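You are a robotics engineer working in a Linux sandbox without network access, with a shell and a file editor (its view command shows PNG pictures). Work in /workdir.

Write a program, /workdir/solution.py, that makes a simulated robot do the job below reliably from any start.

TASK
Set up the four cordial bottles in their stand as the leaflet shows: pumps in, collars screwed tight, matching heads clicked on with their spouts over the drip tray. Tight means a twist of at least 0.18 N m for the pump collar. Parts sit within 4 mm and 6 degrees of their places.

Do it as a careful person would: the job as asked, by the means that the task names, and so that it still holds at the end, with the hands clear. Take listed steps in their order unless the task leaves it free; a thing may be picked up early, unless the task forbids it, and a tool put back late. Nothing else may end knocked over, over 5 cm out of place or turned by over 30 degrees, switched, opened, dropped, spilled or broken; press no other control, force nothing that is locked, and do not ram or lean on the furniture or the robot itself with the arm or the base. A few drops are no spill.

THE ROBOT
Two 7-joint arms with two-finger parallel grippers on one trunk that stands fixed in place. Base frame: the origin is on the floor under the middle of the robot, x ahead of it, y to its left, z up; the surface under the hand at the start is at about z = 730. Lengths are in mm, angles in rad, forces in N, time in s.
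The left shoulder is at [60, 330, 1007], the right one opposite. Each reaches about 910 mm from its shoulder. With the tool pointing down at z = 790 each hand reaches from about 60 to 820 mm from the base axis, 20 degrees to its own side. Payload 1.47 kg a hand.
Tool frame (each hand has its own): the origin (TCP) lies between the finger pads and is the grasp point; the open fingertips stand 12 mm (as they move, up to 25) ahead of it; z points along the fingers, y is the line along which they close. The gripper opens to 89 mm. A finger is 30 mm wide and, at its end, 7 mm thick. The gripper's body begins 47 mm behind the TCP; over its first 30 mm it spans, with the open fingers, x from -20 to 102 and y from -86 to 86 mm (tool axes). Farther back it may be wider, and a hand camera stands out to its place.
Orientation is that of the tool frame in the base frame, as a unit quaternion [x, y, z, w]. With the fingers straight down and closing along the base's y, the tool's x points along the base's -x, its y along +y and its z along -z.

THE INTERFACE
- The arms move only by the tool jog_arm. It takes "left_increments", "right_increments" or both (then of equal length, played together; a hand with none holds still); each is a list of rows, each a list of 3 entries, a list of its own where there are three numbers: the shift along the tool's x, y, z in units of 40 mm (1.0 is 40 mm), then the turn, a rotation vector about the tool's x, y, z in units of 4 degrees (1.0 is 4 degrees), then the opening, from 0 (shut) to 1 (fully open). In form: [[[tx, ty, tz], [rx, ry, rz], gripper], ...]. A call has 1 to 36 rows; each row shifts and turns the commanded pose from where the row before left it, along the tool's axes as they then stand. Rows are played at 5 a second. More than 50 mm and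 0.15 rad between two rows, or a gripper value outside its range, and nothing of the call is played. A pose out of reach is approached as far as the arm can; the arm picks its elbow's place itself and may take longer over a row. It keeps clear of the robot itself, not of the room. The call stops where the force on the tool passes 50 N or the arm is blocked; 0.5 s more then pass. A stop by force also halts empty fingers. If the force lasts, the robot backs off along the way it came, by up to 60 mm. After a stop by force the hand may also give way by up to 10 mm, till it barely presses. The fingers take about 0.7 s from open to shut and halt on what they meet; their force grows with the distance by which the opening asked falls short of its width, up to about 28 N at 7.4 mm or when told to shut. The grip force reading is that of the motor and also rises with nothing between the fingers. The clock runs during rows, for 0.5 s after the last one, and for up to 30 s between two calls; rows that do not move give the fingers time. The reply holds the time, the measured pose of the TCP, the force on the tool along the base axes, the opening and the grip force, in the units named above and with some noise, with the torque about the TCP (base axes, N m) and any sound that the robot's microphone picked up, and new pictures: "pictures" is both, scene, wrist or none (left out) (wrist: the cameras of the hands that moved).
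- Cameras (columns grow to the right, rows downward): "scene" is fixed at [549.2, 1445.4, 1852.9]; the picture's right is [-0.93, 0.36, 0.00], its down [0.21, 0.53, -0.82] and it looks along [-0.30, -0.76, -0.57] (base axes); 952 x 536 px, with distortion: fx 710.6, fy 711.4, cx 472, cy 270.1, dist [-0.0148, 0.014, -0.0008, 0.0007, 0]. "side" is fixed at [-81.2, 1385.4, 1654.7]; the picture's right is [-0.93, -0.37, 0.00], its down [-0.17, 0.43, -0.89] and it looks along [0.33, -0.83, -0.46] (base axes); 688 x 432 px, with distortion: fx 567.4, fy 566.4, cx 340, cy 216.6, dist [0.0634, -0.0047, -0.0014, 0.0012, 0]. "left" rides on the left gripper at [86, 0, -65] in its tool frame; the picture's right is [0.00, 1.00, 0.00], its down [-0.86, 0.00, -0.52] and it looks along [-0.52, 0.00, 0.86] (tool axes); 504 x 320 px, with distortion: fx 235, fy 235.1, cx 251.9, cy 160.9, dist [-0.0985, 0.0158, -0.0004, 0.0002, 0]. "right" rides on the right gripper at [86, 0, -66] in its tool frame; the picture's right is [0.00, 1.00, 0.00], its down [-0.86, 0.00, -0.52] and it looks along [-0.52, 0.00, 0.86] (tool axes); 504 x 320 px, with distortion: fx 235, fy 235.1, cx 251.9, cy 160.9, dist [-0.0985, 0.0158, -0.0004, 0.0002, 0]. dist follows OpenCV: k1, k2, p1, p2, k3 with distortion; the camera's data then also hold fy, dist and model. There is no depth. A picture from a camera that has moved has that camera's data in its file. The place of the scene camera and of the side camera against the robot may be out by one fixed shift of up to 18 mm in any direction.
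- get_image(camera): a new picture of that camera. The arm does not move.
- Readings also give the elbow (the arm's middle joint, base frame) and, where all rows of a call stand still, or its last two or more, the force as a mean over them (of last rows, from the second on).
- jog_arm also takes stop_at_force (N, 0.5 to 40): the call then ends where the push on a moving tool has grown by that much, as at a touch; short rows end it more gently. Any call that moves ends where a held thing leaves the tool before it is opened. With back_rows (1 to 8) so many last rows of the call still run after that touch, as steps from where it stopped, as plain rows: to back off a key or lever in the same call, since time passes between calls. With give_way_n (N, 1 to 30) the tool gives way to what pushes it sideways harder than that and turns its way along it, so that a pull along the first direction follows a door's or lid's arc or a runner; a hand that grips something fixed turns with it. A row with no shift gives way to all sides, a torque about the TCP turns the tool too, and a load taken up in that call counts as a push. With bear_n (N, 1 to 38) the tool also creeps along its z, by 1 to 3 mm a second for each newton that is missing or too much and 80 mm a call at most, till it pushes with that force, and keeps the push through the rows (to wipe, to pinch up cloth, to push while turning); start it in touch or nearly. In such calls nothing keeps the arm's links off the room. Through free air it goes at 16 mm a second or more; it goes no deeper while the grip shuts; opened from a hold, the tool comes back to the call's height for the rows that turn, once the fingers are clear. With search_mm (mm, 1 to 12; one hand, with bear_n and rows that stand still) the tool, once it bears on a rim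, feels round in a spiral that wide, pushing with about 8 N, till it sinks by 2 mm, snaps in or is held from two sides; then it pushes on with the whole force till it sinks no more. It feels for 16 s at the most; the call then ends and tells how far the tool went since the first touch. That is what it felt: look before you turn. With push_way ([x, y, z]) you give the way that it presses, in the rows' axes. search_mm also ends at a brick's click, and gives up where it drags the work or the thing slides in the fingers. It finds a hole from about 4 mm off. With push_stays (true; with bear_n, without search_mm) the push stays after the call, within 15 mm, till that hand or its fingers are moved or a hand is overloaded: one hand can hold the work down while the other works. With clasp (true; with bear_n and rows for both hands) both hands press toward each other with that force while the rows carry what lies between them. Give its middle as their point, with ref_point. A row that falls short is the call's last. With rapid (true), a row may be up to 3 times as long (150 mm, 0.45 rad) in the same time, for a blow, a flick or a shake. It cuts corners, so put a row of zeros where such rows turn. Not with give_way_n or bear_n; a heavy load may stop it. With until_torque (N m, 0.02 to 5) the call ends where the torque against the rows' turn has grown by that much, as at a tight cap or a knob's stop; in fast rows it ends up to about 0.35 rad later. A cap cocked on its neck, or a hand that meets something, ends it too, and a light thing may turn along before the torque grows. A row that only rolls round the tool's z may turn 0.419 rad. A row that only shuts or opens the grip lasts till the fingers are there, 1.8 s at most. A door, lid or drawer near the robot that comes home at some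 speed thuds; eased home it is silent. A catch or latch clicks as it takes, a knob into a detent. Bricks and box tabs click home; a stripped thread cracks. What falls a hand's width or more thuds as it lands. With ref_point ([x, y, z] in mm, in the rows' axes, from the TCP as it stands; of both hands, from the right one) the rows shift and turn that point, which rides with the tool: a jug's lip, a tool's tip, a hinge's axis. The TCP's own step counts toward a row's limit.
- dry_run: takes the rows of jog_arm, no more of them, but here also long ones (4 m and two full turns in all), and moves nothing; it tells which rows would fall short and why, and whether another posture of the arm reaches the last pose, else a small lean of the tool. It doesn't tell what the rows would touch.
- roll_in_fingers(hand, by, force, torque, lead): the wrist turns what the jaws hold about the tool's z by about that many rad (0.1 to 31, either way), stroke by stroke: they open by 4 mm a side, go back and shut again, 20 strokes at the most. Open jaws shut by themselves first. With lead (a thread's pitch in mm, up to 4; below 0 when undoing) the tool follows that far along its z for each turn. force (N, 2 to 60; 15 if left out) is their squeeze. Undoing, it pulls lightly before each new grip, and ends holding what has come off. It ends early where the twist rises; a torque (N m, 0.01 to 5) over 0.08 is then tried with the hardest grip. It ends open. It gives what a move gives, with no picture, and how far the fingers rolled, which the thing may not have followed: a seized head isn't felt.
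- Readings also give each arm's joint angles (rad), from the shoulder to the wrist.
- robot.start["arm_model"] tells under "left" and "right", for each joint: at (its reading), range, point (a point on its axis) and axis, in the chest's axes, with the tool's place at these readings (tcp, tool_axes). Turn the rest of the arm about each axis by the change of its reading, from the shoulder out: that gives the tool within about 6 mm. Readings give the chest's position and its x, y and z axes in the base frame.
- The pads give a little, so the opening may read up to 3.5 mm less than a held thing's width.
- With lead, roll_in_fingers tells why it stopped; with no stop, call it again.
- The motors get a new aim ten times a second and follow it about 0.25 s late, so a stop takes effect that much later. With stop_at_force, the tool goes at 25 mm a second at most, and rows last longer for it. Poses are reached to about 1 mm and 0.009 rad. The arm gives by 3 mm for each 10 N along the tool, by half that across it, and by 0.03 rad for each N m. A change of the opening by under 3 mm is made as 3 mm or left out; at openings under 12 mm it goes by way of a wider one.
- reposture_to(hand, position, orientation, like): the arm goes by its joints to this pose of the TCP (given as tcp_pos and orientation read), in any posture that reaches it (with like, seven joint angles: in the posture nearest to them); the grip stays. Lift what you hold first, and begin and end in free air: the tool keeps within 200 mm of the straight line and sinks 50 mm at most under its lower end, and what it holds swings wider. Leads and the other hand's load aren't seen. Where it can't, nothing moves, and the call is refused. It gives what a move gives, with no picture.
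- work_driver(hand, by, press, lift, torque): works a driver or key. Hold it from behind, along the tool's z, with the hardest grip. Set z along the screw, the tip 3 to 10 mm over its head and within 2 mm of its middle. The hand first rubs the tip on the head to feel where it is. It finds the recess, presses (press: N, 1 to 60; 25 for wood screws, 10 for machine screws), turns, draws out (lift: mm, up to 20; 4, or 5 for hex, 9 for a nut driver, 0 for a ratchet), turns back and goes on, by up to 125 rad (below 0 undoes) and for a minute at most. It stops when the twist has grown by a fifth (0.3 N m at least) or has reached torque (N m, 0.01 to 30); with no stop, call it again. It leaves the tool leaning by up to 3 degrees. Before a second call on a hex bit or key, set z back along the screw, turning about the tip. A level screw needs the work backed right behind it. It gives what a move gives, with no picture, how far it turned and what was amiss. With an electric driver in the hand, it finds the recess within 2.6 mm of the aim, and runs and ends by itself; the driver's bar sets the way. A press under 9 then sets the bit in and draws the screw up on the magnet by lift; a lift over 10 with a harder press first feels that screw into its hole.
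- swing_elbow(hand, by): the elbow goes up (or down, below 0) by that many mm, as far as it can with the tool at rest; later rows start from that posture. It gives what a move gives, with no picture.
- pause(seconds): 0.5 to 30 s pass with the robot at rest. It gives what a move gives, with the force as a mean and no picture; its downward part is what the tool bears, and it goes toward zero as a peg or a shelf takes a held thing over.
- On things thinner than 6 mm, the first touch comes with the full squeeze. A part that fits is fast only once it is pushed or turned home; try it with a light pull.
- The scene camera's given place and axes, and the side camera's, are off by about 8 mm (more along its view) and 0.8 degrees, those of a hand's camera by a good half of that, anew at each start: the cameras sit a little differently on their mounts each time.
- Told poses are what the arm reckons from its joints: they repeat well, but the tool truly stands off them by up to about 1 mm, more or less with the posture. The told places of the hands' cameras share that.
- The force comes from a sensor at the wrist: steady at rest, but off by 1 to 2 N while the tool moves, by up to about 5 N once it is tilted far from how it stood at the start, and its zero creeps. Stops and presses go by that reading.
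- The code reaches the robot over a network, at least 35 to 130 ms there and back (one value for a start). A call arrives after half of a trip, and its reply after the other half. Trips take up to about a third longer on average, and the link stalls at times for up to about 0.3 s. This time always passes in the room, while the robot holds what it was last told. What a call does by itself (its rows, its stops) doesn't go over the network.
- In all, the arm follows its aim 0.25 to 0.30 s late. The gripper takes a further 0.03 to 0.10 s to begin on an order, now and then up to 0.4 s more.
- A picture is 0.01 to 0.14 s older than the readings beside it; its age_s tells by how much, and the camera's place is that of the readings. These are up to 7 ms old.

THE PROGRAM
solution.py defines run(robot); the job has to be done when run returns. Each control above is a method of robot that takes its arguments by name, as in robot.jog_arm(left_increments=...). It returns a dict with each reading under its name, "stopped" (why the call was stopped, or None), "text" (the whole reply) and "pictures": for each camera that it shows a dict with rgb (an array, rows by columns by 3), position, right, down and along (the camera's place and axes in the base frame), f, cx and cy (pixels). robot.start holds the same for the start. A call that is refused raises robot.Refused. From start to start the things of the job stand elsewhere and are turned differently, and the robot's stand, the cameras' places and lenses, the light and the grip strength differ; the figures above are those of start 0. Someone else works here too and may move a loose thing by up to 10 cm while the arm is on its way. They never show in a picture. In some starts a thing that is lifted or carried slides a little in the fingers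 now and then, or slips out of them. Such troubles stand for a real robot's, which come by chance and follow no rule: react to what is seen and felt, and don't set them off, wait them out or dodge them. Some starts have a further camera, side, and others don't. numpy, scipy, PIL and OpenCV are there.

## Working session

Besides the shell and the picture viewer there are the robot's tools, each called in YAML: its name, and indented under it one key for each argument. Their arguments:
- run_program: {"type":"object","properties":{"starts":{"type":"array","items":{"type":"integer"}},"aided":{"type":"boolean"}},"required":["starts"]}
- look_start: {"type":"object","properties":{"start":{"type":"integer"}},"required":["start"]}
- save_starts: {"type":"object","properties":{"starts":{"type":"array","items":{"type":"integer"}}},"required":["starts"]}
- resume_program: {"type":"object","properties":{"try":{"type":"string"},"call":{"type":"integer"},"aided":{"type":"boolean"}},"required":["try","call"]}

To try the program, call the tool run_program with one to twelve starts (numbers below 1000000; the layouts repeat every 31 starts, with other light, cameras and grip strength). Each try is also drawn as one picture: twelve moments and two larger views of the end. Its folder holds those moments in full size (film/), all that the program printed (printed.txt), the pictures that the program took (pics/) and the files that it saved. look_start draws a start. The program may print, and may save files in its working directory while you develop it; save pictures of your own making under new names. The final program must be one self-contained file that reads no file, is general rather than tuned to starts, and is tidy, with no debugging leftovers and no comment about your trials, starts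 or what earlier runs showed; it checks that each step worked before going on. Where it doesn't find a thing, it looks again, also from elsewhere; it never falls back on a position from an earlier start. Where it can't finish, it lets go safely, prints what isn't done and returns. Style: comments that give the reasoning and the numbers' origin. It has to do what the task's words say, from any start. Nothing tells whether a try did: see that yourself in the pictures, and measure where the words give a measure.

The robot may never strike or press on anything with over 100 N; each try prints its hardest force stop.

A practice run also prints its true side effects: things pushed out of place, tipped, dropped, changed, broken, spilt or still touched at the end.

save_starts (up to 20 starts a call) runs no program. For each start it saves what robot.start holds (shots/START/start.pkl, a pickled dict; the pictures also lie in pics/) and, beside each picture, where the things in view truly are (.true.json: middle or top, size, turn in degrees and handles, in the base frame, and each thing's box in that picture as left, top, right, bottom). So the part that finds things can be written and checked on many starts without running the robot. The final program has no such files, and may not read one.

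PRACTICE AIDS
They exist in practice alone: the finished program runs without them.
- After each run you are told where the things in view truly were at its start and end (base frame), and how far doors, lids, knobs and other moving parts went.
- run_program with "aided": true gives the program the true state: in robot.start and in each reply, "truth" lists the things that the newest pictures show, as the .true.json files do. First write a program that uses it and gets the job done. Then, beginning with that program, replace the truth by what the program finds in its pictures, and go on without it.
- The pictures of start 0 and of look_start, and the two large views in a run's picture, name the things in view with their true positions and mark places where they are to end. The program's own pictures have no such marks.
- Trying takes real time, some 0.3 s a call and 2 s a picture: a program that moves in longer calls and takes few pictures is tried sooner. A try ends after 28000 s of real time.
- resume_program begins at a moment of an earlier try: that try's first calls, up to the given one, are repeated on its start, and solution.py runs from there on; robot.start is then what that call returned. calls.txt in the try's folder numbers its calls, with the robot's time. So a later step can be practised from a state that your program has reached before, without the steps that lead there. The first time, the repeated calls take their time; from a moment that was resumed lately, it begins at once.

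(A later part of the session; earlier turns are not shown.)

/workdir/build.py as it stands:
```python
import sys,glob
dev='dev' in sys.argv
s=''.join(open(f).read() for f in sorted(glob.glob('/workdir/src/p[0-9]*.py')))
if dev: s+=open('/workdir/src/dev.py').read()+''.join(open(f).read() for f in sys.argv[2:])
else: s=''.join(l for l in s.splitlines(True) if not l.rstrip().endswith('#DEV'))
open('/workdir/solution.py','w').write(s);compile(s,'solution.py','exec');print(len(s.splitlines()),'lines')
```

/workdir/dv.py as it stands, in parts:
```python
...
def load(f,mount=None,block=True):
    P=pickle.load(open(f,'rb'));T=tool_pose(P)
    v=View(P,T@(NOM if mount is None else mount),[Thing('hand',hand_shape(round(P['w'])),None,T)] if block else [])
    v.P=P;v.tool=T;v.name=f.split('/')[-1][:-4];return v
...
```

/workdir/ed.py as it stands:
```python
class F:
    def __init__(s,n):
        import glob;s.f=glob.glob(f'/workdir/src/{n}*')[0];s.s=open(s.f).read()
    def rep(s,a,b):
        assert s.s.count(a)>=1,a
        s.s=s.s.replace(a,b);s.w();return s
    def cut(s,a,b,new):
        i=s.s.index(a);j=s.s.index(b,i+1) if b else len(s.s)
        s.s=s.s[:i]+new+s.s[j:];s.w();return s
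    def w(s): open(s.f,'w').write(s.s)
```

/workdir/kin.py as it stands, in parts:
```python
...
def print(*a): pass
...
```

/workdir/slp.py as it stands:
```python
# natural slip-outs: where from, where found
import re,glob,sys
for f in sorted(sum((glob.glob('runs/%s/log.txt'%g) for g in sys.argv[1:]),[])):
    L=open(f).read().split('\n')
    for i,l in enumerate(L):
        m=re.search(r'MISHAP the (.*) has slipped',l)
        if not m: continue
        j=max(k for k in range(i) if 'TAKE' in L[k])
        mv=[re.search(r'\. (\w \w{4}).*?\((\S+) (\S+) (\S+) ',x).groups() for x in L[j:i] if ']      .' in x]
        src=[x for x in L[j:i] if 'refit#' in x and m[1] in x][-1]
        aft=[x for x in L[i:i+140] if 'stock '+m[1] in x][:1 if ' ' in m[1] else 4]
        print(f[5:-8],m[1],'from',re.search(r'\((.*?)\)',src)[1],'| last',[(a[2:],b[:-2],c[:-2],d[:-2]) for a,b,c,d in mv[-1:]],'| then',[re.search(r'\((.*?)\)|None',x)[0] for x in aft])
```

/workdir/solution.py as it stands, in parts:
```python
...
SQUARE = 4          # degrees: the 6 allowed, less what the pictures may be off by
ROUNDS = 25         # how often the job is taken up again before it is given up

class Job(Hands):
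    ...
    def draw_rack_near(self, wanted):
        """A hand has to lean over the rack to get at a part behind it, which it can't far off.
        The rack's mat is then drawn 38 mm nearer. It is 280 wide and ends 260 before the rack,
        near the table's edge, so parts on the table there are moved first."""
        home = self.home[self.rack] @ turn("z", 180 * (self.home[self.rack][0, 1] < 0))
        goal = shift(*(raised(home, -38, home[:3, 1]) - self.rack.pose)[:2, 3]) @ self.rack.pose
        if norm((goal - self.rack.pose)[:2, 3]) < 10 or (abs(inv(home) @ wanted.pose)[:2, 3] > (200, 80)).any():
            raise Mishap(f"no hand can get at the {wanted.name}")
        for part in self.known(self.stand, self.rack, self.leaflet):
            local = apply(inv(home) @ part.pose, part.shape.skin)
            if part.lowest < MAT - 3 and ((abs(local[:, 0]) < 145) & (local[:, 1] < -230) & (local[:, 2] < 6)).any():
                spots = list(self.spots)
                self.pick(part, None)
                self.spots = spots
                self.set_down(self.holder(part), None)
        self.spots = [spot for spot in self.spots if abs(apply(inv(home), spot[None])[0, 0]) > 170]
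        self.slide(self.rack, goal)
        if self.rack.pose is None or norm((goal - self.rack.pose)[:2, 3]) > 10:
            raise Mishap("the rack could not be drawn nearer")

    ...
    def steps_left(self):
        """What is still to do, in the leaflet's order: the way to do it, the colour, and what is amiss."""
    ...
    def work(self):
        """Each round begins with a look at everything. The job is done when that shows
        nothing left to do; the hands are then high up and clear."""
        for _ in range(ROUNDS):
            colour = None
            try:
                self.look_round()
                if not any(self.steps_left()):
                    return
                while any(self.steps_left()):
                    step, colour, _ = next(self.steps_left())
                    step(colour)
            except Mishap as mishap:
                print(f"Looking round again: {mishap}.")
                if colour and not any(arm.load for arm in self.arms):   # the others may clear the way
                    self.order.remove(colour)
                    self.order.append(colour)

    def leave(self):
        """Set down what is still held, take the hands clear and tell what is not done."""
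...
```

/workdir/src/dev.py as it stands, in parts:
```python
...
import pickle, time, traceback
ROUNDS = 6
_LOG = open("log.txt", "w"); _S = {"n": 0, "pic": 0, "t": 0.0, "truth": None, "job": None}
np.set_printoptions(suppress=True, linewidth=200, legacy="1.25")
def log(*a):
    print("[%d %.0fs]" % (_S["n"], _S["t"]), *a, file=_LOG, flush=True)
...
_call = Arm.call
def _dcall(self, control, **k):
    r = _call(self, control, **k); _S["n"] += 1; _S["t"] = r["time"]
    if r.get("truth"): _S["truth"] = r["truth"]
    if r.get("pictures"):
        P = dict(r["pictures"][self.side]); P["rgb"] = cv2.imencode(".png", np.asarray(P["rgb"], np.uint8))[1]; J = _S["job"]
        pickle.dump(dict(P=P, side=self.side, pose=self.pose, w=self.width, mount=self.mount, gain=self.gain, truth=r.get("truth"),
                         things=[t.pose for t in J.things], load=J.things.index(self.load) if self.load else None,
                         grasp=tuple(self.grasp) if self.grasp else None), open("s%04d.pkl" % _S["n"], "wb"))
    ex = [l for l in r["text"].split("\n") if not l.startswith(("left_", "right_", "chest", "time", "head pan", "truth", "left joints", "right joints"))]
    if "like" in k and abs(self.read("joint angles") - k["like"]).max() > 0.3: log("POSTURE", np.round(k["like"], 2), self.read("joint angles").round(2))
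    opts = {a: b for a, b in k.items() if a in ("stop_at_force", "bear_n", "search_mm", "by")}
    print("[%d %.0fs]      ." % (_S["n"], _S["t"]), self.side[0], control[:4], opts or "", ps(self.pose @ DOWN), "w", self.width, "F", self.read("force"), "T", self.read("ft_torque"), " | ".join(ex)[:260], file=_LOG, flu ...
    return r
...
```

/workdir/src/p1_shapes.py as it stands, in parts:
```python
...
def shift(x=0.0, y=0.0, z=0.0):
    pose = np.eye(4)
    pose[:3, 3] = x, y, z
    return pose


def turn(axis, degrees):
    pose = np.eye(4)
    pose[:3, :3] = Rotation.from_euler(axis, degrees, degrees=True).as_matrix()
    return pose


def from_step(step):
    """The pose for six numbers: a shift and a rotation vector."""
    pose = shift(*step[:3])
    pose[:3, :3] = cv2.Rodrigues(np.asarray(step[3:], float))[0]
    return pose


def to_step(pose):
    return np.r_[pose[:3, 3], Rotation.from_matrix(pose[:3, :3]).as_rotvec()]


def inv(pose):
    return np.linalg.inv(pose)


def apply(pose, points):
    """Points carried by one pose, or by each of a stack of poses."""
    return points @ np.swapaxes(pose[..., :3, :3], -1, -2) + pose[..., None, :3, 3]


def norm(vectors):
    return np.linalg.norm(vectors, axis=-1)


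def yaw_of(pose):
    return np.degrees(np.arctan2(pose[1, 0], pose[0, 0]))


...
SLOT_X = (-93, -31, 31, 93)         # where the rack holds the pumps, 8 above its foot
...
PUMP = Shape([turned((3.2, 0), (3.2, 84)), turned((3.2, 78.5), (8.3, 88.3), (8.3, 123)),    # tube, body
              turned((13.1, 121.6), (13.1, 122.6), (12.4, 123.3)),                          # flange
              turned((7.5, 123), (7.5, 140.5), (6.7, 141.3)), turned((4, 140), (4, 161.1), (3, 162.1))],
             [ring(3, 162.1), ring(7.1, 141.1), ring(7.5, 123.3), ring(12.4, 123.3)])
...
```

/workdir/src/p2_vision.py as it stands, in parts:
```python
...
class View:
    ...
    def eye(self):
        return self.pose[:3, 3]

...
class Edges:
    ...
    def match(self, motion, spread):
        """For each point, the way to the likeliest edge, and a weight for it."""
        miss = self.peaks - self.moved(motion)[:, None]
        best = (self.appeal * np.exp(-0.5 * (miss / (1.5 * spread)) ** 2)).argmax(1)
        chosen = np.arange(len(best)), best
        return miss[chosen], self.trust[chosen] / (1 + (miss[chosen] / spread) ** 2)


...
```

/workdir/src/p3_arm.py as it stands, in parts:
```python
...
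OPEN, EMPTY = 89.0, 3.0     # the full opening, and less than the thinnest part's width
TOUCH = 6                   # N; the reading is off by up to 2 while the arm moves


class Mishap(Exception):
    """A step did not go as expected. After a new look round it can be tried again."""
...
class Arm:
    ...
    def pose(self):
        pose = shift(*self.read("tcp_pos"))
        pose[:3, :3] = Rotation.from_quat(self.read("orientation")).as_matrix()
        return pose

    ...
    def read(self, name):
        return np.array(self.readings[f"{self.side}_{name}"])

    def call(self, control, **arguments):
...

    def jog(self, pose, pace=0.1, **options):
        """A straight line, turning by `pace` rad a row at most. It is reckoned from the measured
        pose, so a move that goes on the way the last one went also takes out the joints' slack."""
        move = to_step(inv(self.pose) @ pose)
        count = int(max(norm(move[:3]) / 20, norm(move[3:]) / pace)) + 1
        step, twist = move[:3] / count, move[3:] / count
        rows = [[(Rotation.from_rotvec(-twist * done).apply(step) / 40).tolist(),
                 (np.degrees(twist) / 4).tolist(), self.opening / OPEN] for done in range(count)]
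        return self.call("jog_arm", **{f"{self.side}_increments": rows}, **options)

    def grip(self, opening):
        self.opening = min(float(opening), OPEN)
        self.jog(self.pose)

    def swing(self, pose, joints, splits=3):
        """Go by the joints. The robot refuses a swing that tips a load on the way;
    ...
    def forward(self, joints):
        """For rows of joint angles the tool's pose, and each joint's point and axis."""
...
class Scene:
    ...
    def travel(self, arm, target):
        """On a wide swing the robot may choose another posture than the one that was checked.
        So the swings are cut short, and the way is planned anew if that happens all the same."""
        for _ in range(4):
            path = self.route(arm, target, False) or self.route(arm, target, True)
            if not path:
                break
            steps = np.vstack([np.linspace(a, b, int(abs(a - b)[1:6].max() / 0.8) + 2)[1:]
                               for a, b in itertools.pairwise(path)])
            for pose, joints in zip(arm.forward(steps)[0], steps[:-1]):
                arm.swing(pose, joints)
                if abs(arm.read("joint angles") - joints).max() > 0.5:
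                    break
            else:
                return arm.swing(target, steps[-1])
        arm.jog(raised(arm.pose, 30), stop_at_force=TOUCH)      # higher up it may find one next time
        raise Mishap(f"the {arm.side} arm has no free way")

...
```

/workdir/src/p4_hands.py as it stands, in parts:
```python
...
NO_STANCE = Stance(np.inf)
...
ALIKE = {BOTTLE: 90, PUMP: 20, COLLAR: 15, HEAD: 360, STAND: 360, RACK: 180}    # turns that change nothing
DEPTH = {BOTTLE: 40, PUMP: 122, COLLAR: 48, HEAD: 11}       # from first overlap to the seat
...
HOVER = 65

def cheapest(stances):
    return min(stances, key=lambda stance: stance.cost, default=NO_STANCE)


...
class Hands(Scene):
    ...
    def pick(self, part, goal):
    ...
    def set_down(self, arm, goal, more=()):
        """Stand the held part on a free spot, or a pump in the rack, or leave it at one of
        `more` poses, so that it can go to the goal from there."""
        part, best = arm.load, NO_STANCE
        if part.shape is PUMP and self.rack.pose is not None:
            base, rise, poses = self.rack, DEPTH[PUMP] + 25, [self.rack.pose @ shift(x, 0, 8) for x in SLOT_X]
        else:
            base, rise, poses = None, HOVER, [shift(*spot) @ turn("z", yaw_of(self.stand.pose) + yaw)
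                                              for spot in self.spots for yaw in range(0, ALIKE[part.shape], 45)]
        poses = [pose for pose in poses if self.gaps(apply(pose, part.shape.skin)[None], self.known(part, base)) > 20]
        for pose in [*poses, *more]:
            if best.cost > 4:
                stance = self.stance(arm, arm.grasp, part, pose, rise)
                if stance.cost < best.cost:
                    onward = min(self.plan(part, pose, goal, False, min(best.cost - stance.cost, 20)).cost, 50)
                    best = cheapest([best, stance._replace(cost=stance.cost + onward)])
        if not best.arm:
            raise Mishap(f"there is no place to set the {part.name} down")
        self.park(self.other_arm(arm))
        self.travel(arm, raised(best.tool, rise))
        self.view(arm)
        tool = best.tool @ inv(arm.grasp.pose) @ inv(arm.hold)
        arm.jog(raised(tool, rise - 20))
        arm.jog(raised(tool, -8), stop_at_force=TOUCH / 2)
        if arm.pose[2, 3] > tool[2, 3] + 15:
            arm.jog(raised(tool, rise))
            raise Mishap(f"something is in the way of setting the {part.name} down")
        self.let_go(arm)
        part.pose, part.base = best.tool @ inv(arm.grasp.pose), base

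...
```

```bash
cd /workdir && python3 slp.py '01[6-9]_*' '02[0345]_*' 2>&1 | cut -c1-200 | tail -40; ls x_*.py; cat x_drop.py 2>/dev/null
```

```text
019_start96 pump from 699.6 -423.1 744.0 y89.9 t0.0 | last [('jog_', '696', '-422', '900')] | then ['(699.6 -330.3 736.0 y89.9 t0.0)', '(651.8 84.7 766.0 y-153.5 t0.0)', '(699.8 -361.4 744.0 y89.9 t0.
020_start135 red head from 476.1 -86.4 736.0 y-84.1 t0.0 | last [('jog_', '476', '-85', '770')] | then ['(490.2 -86.2 736.0 y-84.2 t0.0)']
020_start148 collar from 500.3 -309.1 736.0 y-0.0 t0.0 | last [('jog_', '495', '-304', '767')] | then ['(405.1 22.4 874.0 y-175.0 t0.0)', '(469.9 -279.9 736.0 y-0.0 t0.0)', '(474.7 28.7 874.0 y-175.0 
023_start200 pump from 599.3 -186.4 744.0 y90.0 t0.0 | last [('jog_', '598', '-186', '897')] | then ['(600.2 -279.8 736.0 y89.9 t0.0)', '(600.3 -186.8 744.0 y89.9 t0.0)', '(600.4 -372.9 744.0 y89.9 t0
023_start200 teal head from 424.6 -245.0 736.0 y-89.9 t0.0 | last [('repo', '424', '-244', '965')] | then ['(458.4 -12.4 778.4 y-68.4 t180.0)']
023_start203 red bottle from 653.5 315.0 736.0 y55.3 t0.0 | last [('jog_', '653', '314', '906')] | then ['(654.8 221.0 755.5 y-78.5 t90.0)']
023_start203 red bottle from 657.4 220.2 755.5 y-78.7 t90.0 | last [('jog_', '573', '52', '960')] | then ['(718.7 -26.7 755.5 y129.9 t90.0)']
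024_start234 green bottle from 592.5 502.8 736.0 y-10.5 t0.0 | last [('repo', '592', '502', '1036')] | then ['(658.4 379.5 736.0 y92.0 t0.0)']
024_start234 yellow bottle from 507.9 330.4 736.0 y101.8 t0.0 | last [('repo', '507', '329', '1037')] | then ['None']
024_start238 yellow bottle from 639.2 359.3 736.0 y30.1 t0.0 | last [('jog_', '637', '359', '845')] | then ['(638.0 359.3 736.0 y30.9 t0.0)']
024_start238 yellow bottle from 638.5 359.3 736.0 y30.9 t0.0 | last [('repo', '637', '358', '1080')] | then ['(600.9 234.7 761.5 y-86.1 t90.0)']
024_start239 collar from 599.6 -263.2 736.0 y0.0 t0.0 | last [('repo', '597', '-264', '962')] | then ['(650.9 -132.1 736.0 y0.0 t0.0)', '(674.6 112.0 874.0 y-169.6 t0.0)', '(540.4 7.7 734.0 y-0.6 t13.
025_start178 teal bottle from 597.6 541.0 736.0 y37.4 t0.0 | last [('jog_', '597', '540', '841')] | then ['(597.1 540.1 736.0 y39.9 t0.0)']
025_start203 collar from 693.6 -231.6 736.0 y-0.0 t0.0 | last [('jog_', '686', '-233', '767')] | then ['(581.9 50.7 874.0 y-153.7 t0.0)', '(651.2 -245.9 736.0 y-0.0 t0.0)', '(706.0 112.7 874.0 y-153.7
025_start203 red head from 505.0 -115.9 736.0 y167.7 t0.0 | last [('jog_', '505', '-115', '834')] | then ['(580.7 -85.4 746.8 y136.1 t79.9)']
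025_start234 pump from 751.6 -118.8 744.0 y84.7 t0.0 | last [('jog_', '748', '-120', '900')] | then ['(743.7 -211.9 736.0 y84.7 t0.0)', '(647.9 80.1 766.0 y-153.7 t0.0)', '(585.4 52.3 766.0 y-153.7 t0
025_start239 collar from 650.9 -130.8 736.0 y-0.0 t0.0 | last [('jog_', '643', '-132', '831')] | then ['None', '(673.9 112.1 874.0 y-169.8 t0.0)', '(537.0 87.1 874.0 y-169.8 t0.0)', '(605.6 99.6 874.0
x_slide.py
```

```bash
cd /workdir && n=$(grep -m1 "slipped out" runs/025_start239/log.txt | sed 's/\[\([0-9]*\).*/\1/'); awk -F'[[ ]' -v n=$n '$2>=n-4 && $2<=n' runs/025_start239/log.txt | cut -c1-260; python3 - <<'EOF'
import pickle,glob
f=sorted(glob.glob('/workdir/runs/025_start239/s*.pkl'))
seen=set()
for x in f[len(f)//3:]:
    D=pickle.load(open(x,'rb'))
    for t in D['truth'] or []:
        if t['name']=='pump collar' and t['centre'][2]<700: seen.add(tuple(t['centre']))
print(seen)
import re,numpy as np
# reposture speed
R=[]
for r in glob.glob('/workdir/runs/025_start16*'):
    T={int(l.split()[0]):float(l.split()[1]) for l in open(r+'/calls.txt')}
    last={}
    for l in open(r+'/log.txt'):
        m=re.match(r'\[(\d+) .*?\]      \. (\w) (\w+) .*?\((\S+) (\S+) (\S+) ',l)
        if m:
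            n=int(m[1]);p=np.array(m.groups()[3:],float)
            if m[3]=='repo' and m[2] in last: R.append((np.linalg.norm(p-last[m[2]]),T[n]-T[n-1]))
            last[m[2]]=p
R=np.array(R)
for a,b in((0,20),(20,50),(50,100),(100,200),(200,300),(300,600)):
    s=R[(R[:,0]>=a)&(R[:,0]<b)];print(a,b,len(s),np.percentile(s[:,1],(0,25,50)).round(1))
EOF
```

```text
[334 804s]      . r jog_  (643.1 -132.4 795.7 y-165.3 t45.1) w 51.3 F [-0.7 -0.7  0.2] T [ 0.07 -0.03  0.01] 
[334 804s]   refit#145 collar (650.9 -130.8 736.0 y-0.0 t0.0) d [ 0.2 -0.3 -0. ] agr 0.41 ERR [-1.1  0.2  0.5] tilt 0
[335 806s]      . r jog_ {'stop_at_force': 6} (644.3 -132.8 766.8 y-165.3 t45.1) w 51.3 F [-0.9 -1.   0.9] T [0.09 0.   0.03] 
[336 808s]      . r jog_  (644.4 -133.2 766.8 y-164.9 t44.8) w 35.9 F [-0.8 -0.5  0.2] T [ 0.06 -0.06 -0.02] 
[337 809s]      . r jog_  (643.2 -133.1 832.0 y-164.9 t44.7) w 35.9 F [-0.9 -0.7  0.1] T [ 0.09 -0.06  0.  ] 
[338 810s]      . r jog_  (643.5 -132.8 831.8 y-164.9 t44.8) w 35.9 F [-1.  -0.6  0. ] T [ 0.08 -0.08 -0.01] 
[338 810s]   hold#146 collar change [-0.3 -0.0 -0.0 | -0.0 -0.0 -0.0] vs nominal [0.2 -0.0 0.7 | -0.0 0.2 -0.0] agr 0.42 ERR [-0.5  0.   0.5] tilt 0
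[338 810s] PLACE right cost 10.5 grasp 9.0 foot 0 tool (461.7 70.4 910.8 y-154.4 t44.8) way [0. 0. 1.]
[338 810s] MISHAP the collar has slipped out of the fingers
{(224.0, 55.0, 63.0)}
0 20 4 [0.9 1.1 1.2]
20 50 16 [1.2 1.8 2. ]
50 100 35 [0.9 1.4 1.7]
100 200 58 [1.  1.4 2. ]
200 300 22 [1.4 1.9 2.3]
300 600 18 [1.9 2.7 3.2]
```

```bash
cd /workdir && rm -rf src_bak_025 && cp -r src src_bak_027 && python3 - <<'EOF'
from ed import F
F('p3').cut('''    def jog(self, pose, pace=0.1, **options):''','''    def grip(self, opening):''','''    def play(self, poses, **options):
        """One row for the step from each of the poses to the next."""
        steps = [to_step(inv(a) @ b) for a, b in itertools.pairwise(poses)]
        rows = [[(step[:3] / 40).tolist(), (np.degrees(step[3:]) / 4).tolist(), self.opening / OPEN] for step in steps]
        return self.call("jog_arm", **{f"{self.side}_increments": rows}, **options)

    def jog(self, pose, pace=0.1, **options):
        """A straight line, turning by `pace` rad a row at most. It is reckoned from the measured
        pose, so a move that goes on the way the last one went also takes out the joints' slack."""
        move = to_step(inv(self.pose) @ pose)
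        count = int(max(norm(move[:3]) / STRIDE, norm(move[3:]) / pace)) + 1
        return self.play([from_step(share * move) for share in np.linspace(0, 1, count + 1)], **options)

    def carry(self, joints):
        """Go the way of a swing at a fraction of its speed, since a part that slips out keeps that speed."""
        def way(count):
            return self.forward(np.linspace(self.read("joint angles"), joints, count + 1))[0]

        paces = [abs(to_step(inv(a @ point) @ b @ point)).reshape(2, 3) / ((STRIDE,), (0.12,))
                 for a, b in itertools.pairwise(way(10)) for point in (self.hold, np.eye(4))]
        poses = way(int(10 * norm(paces).max()) + 1)
        for first in range(0, len(poses) - 1, 36):
            if reason := self.play(poses[first:first + 37])["stopped"]:
                raise Mishap(f"the {self.side} arm was stopped on its way: {reason}")

''').rep('''TOUCH = 6                   # N; the reading is off by up to 2 while the arm moves
''','''TOUCH = 6                   # N; the reading is off by up to 2 while the arm moves
STRIDE = 20                 # the longest row, which makes 100 mm a second
''').rep('''            for pose, joints in zip(arm.forward(steps)[0], steps[:-1]):
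                arm.swing(pose, joints)
                if abs(arm.read("joint angles") - joints).max() > 0.5:
                    break
            else:
                return arm.swing(target, steps[-1])
''','''            for pose, joints in zip([*arm.forward(steps)[0][:-1], target], steps):
                if arm.load:
                    arm.carry(joints)       # the swing then only puts the elbow right
                arm.swing(pose, joints)
                if pose is target:
                    return
                if abs(arm.read("joint angles") - joints).max() > 0.5:
                    break
''').rep("abs(to_step(inv(a @ point) @ b @ point))","to_step(inv(a @ point) @ b @ point)")
F('p4').rep('''def cheapest(stances):''','''def mat_of(rack):
    """The rack's pose, turned so that its mat lies toward -y. The two are one piece;
    the mat is 280 wide and reaches 260 toward the robot."""
    return rack @ turn("z", 180 * (rack[0, 1] < 0))


def cheapest(stances):''').cut('''        part, best = arm.load, NO_STANCE
        if part.shape is PUMP''','''        poses = [pose for pose in poses if self.gaps''','''        part, best, mat = arm.load, NO_STANCE, mat_of(self.rack.pose)
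        if part.shape is PUMP:
            base, rise, poses = self.rack, DEPTH[PUMP] + 25, [self.rack.pose @ shift(x, 0, 8) for x in SLOT_X]
        else:
            spots = [(mat @ (x, y, 0, 1))[:3] for y in (-130, -80, -180) for x in (0, 50, -50, 100, -100)]
            spots += [spot for spot in self.spots if abs(apply(inv(mat), spot[None])[0, 0]) > 170]
            base, rise, poses = None, HOVER, [shift(*spot) @ turn("z", yaw_of(self.stand.pose) + yaw)
                                              for spot in spots for yaw in range(0, ALIKE[part.shape], 45)]
''')
F('p5').rep('''        The rack's mat is then drawn 38 mm nearer. It is 280 wide and ends 260 before the rack,
        near the table's edge, so parts on the table there are moved first."""
        home = self.home[self.rack] @ turn("z", 180 * (self.home[self.rack][0, 1] < 0))
''','''        The rack's mat is then drawn 38 mm nearer. It ends near the table's edge, so parts
        on the table there are moved first."""
        home = mat_of(self.home[self.rack])
''').rep('''                spots = list(self.spots)
                self.pick(part, None)
                self.spots = spots
''','''                self.pick(part, None)
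''').rep('''        self.spots = [spot for spot in self.spots if abs(apply(inv(home), spot[None])[0, 0]) > 170]
''','').rep("if self.rack.pose is None or norm((goal","if norm((goal").rep('''ROUNDS = 25         # how often the job is taken up again before it is given up''',
'''ROUNDS = 8          # so many in a row may get no further before the job is given up''').rep('''        for _ in range(ROUNDS):
            colour = None
''','''        lefts = []
        while len(lefts) <= ROUNDS or min(lefts[-ROUNDS:]) < min(lefts[:-ROUNDS]):
            colour = None
''').rep('''                    self.order.append(colour)
''','''                    self.order.append(colour)
            lefts.append(len(list(self.steps_left())))
''')
s=open('src/dev.py').read()
s=s.replace('ROUNDS = 6\n','ROUNDS = 4\n').replace('''def _dcall(self, control, **k):
''','''def _dcall(self, control, **k):
    if "like" in k and self.load:
        d = self.read("joint angles") - k["like"]; e = norm(self.pose[:3, 3] - k["position"])
        if abs(d).max() > 0.25 or e > 8: log("DRIFT", d.round(2), "off %.0f" % e, "j6 %.2f" % k["like"][5])
''')
open('src/dev.py','w').write(s)
EOF
python3 build.py dev; sed -n 1,60p kin.py
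```

```text
1939 lines
# kinematic dry run of the planner on true layouts: kin.py starts...
exec(open('/workdir/ld.py').read().split('if __name__')[0])
import types
from lay import truth
VERB='-v' in sys.argv
def log(*a):
    if VERB or a[0]=='MISHAP': OUT.append(' '.join(map(str,a)))
class Fake:
    class Refused(Exception): pass
    def __init__(s,n): s.start=pickle.load(open(f'shots/{n%31}/start.pkl','rb'));s.n=0;s.w=0
    def st(s,a,pose,j=None):
        if j is None:
            J_,ok=a.solve([pose],0);j=J_[0]
            if not ok[0]: OUT.append('JOG out of reach '+ps(pose@DOWN))
        s.n+=1
        return {a.side+'_tcp_pos':pose[:3,3],a.side+'_orientation':Rotation.from_matrix(pose[:3,:3]).as_quat(),a.side+'_joint angles':j,'stopped':None,'text':'snap'}
    def reposture_to(s,hand,position,orientation,like):
        p=shift(*position);p[:3,:3]=Rotation.from_quat(orientation).as_matrix();return s.st(s.J.arms[hand=='right'],p,np.array(like))
    def jog_arm(s,**k):
        a=s.J.arms['right_increments' in k];p=a.pose
        for t,r,g in k[a.side+'_increments']: p=p@from_step(np.r_[40*np.array(t),np.radians(4*np.array(r))])
        if a.load and k.get('stop_at_force')==TOUCH/2: p=raised(p,3)
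        elif a.load and k.get('stop_at_force')==TOUCH:
            lo=TABLE+POCKET_FLOOR+HEIGHT[a.load.shape]+6*(a.load.shape is COLLAR);p=raised(p,max(0,lo-(p@a.hold)[2,3]))
        R=s.st(a,p);R[a.side+'_gripper_width']=g*89 if g else (a.grasp.width if a.load else s.w);R['stopped']='torque' if 'until_torque' in k else None;return R
    def roll_in_fingers(s,hand,**k):
        a=s.J.arms[hand=='right'];return dict(s.st(a,raised(a.pose,-6)),stopped='torque asked for',**{'fingers rolled':11.8})
def setup(n):
    R=Fake(n);J=Job(R);R.J=J
    for a in J.arms: a.mount=NOM
    T=true_things(truth(n));K=pickle.load(open(f'v/known{n}.pkl','rb')) if os.path.exists(f'v/known{n}.pkl') else None
    for i,t in enumerate(J.things):
        if K: t.pose=K[i]
        else:
            c=[x for x in T if x.shape is t.shape and x.colour==t.colour]
            if c: t.pose=c[0].pose;T.remove(c[0])
        if t.shape is PUMP: t.base=J.rack
        if t.shape is COLLAR and t.pose[2,2]<-.9: t.pose=t.pose@shift(z=19)@turn('y',180)
    def survey():
        J.park(J.arms[1])
        for a in J.arms:
            for l in LOOKOUTS[a.side]: J.travel(a,tool_at(*l))
        return []
    J.survey=survey;J.view=lambda *a:None;J.refit=lambda *a,**k:True
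    tk=J.take
    def take(part,st,rev):
        R.w=st.grasp.width;OUT.append('%s%s:%s%.0f'%(part.colour[0] if part.shape in(BOTTLE,HEAD) else '',part.name.split()[-1][0].upper(),st.arm.side[0],st.cost)+(' '+ps(st.tool@DOWN) if VERB else ''));return tk(part,st,lambda *a:0)
    J.take=take
    for nm in ('set_down','hand_over','slide'):
        def w(*a,f=getattr(J,nm),nm=nm): OUT.append(nm);return f(*a)
        setattr(J,nm,w)
    return J,R
fitted=lambda t,*a,**k:t
agreement=matched=lambda *a:1
print_=print
def print(*a): pass
if __name__=='__main__':
  for n in [int(a) for a in sys.argv[1:] if a!='-v']:
    OUT=[];t0=time.time();J,R=setup(n)
    try: J.work()
```

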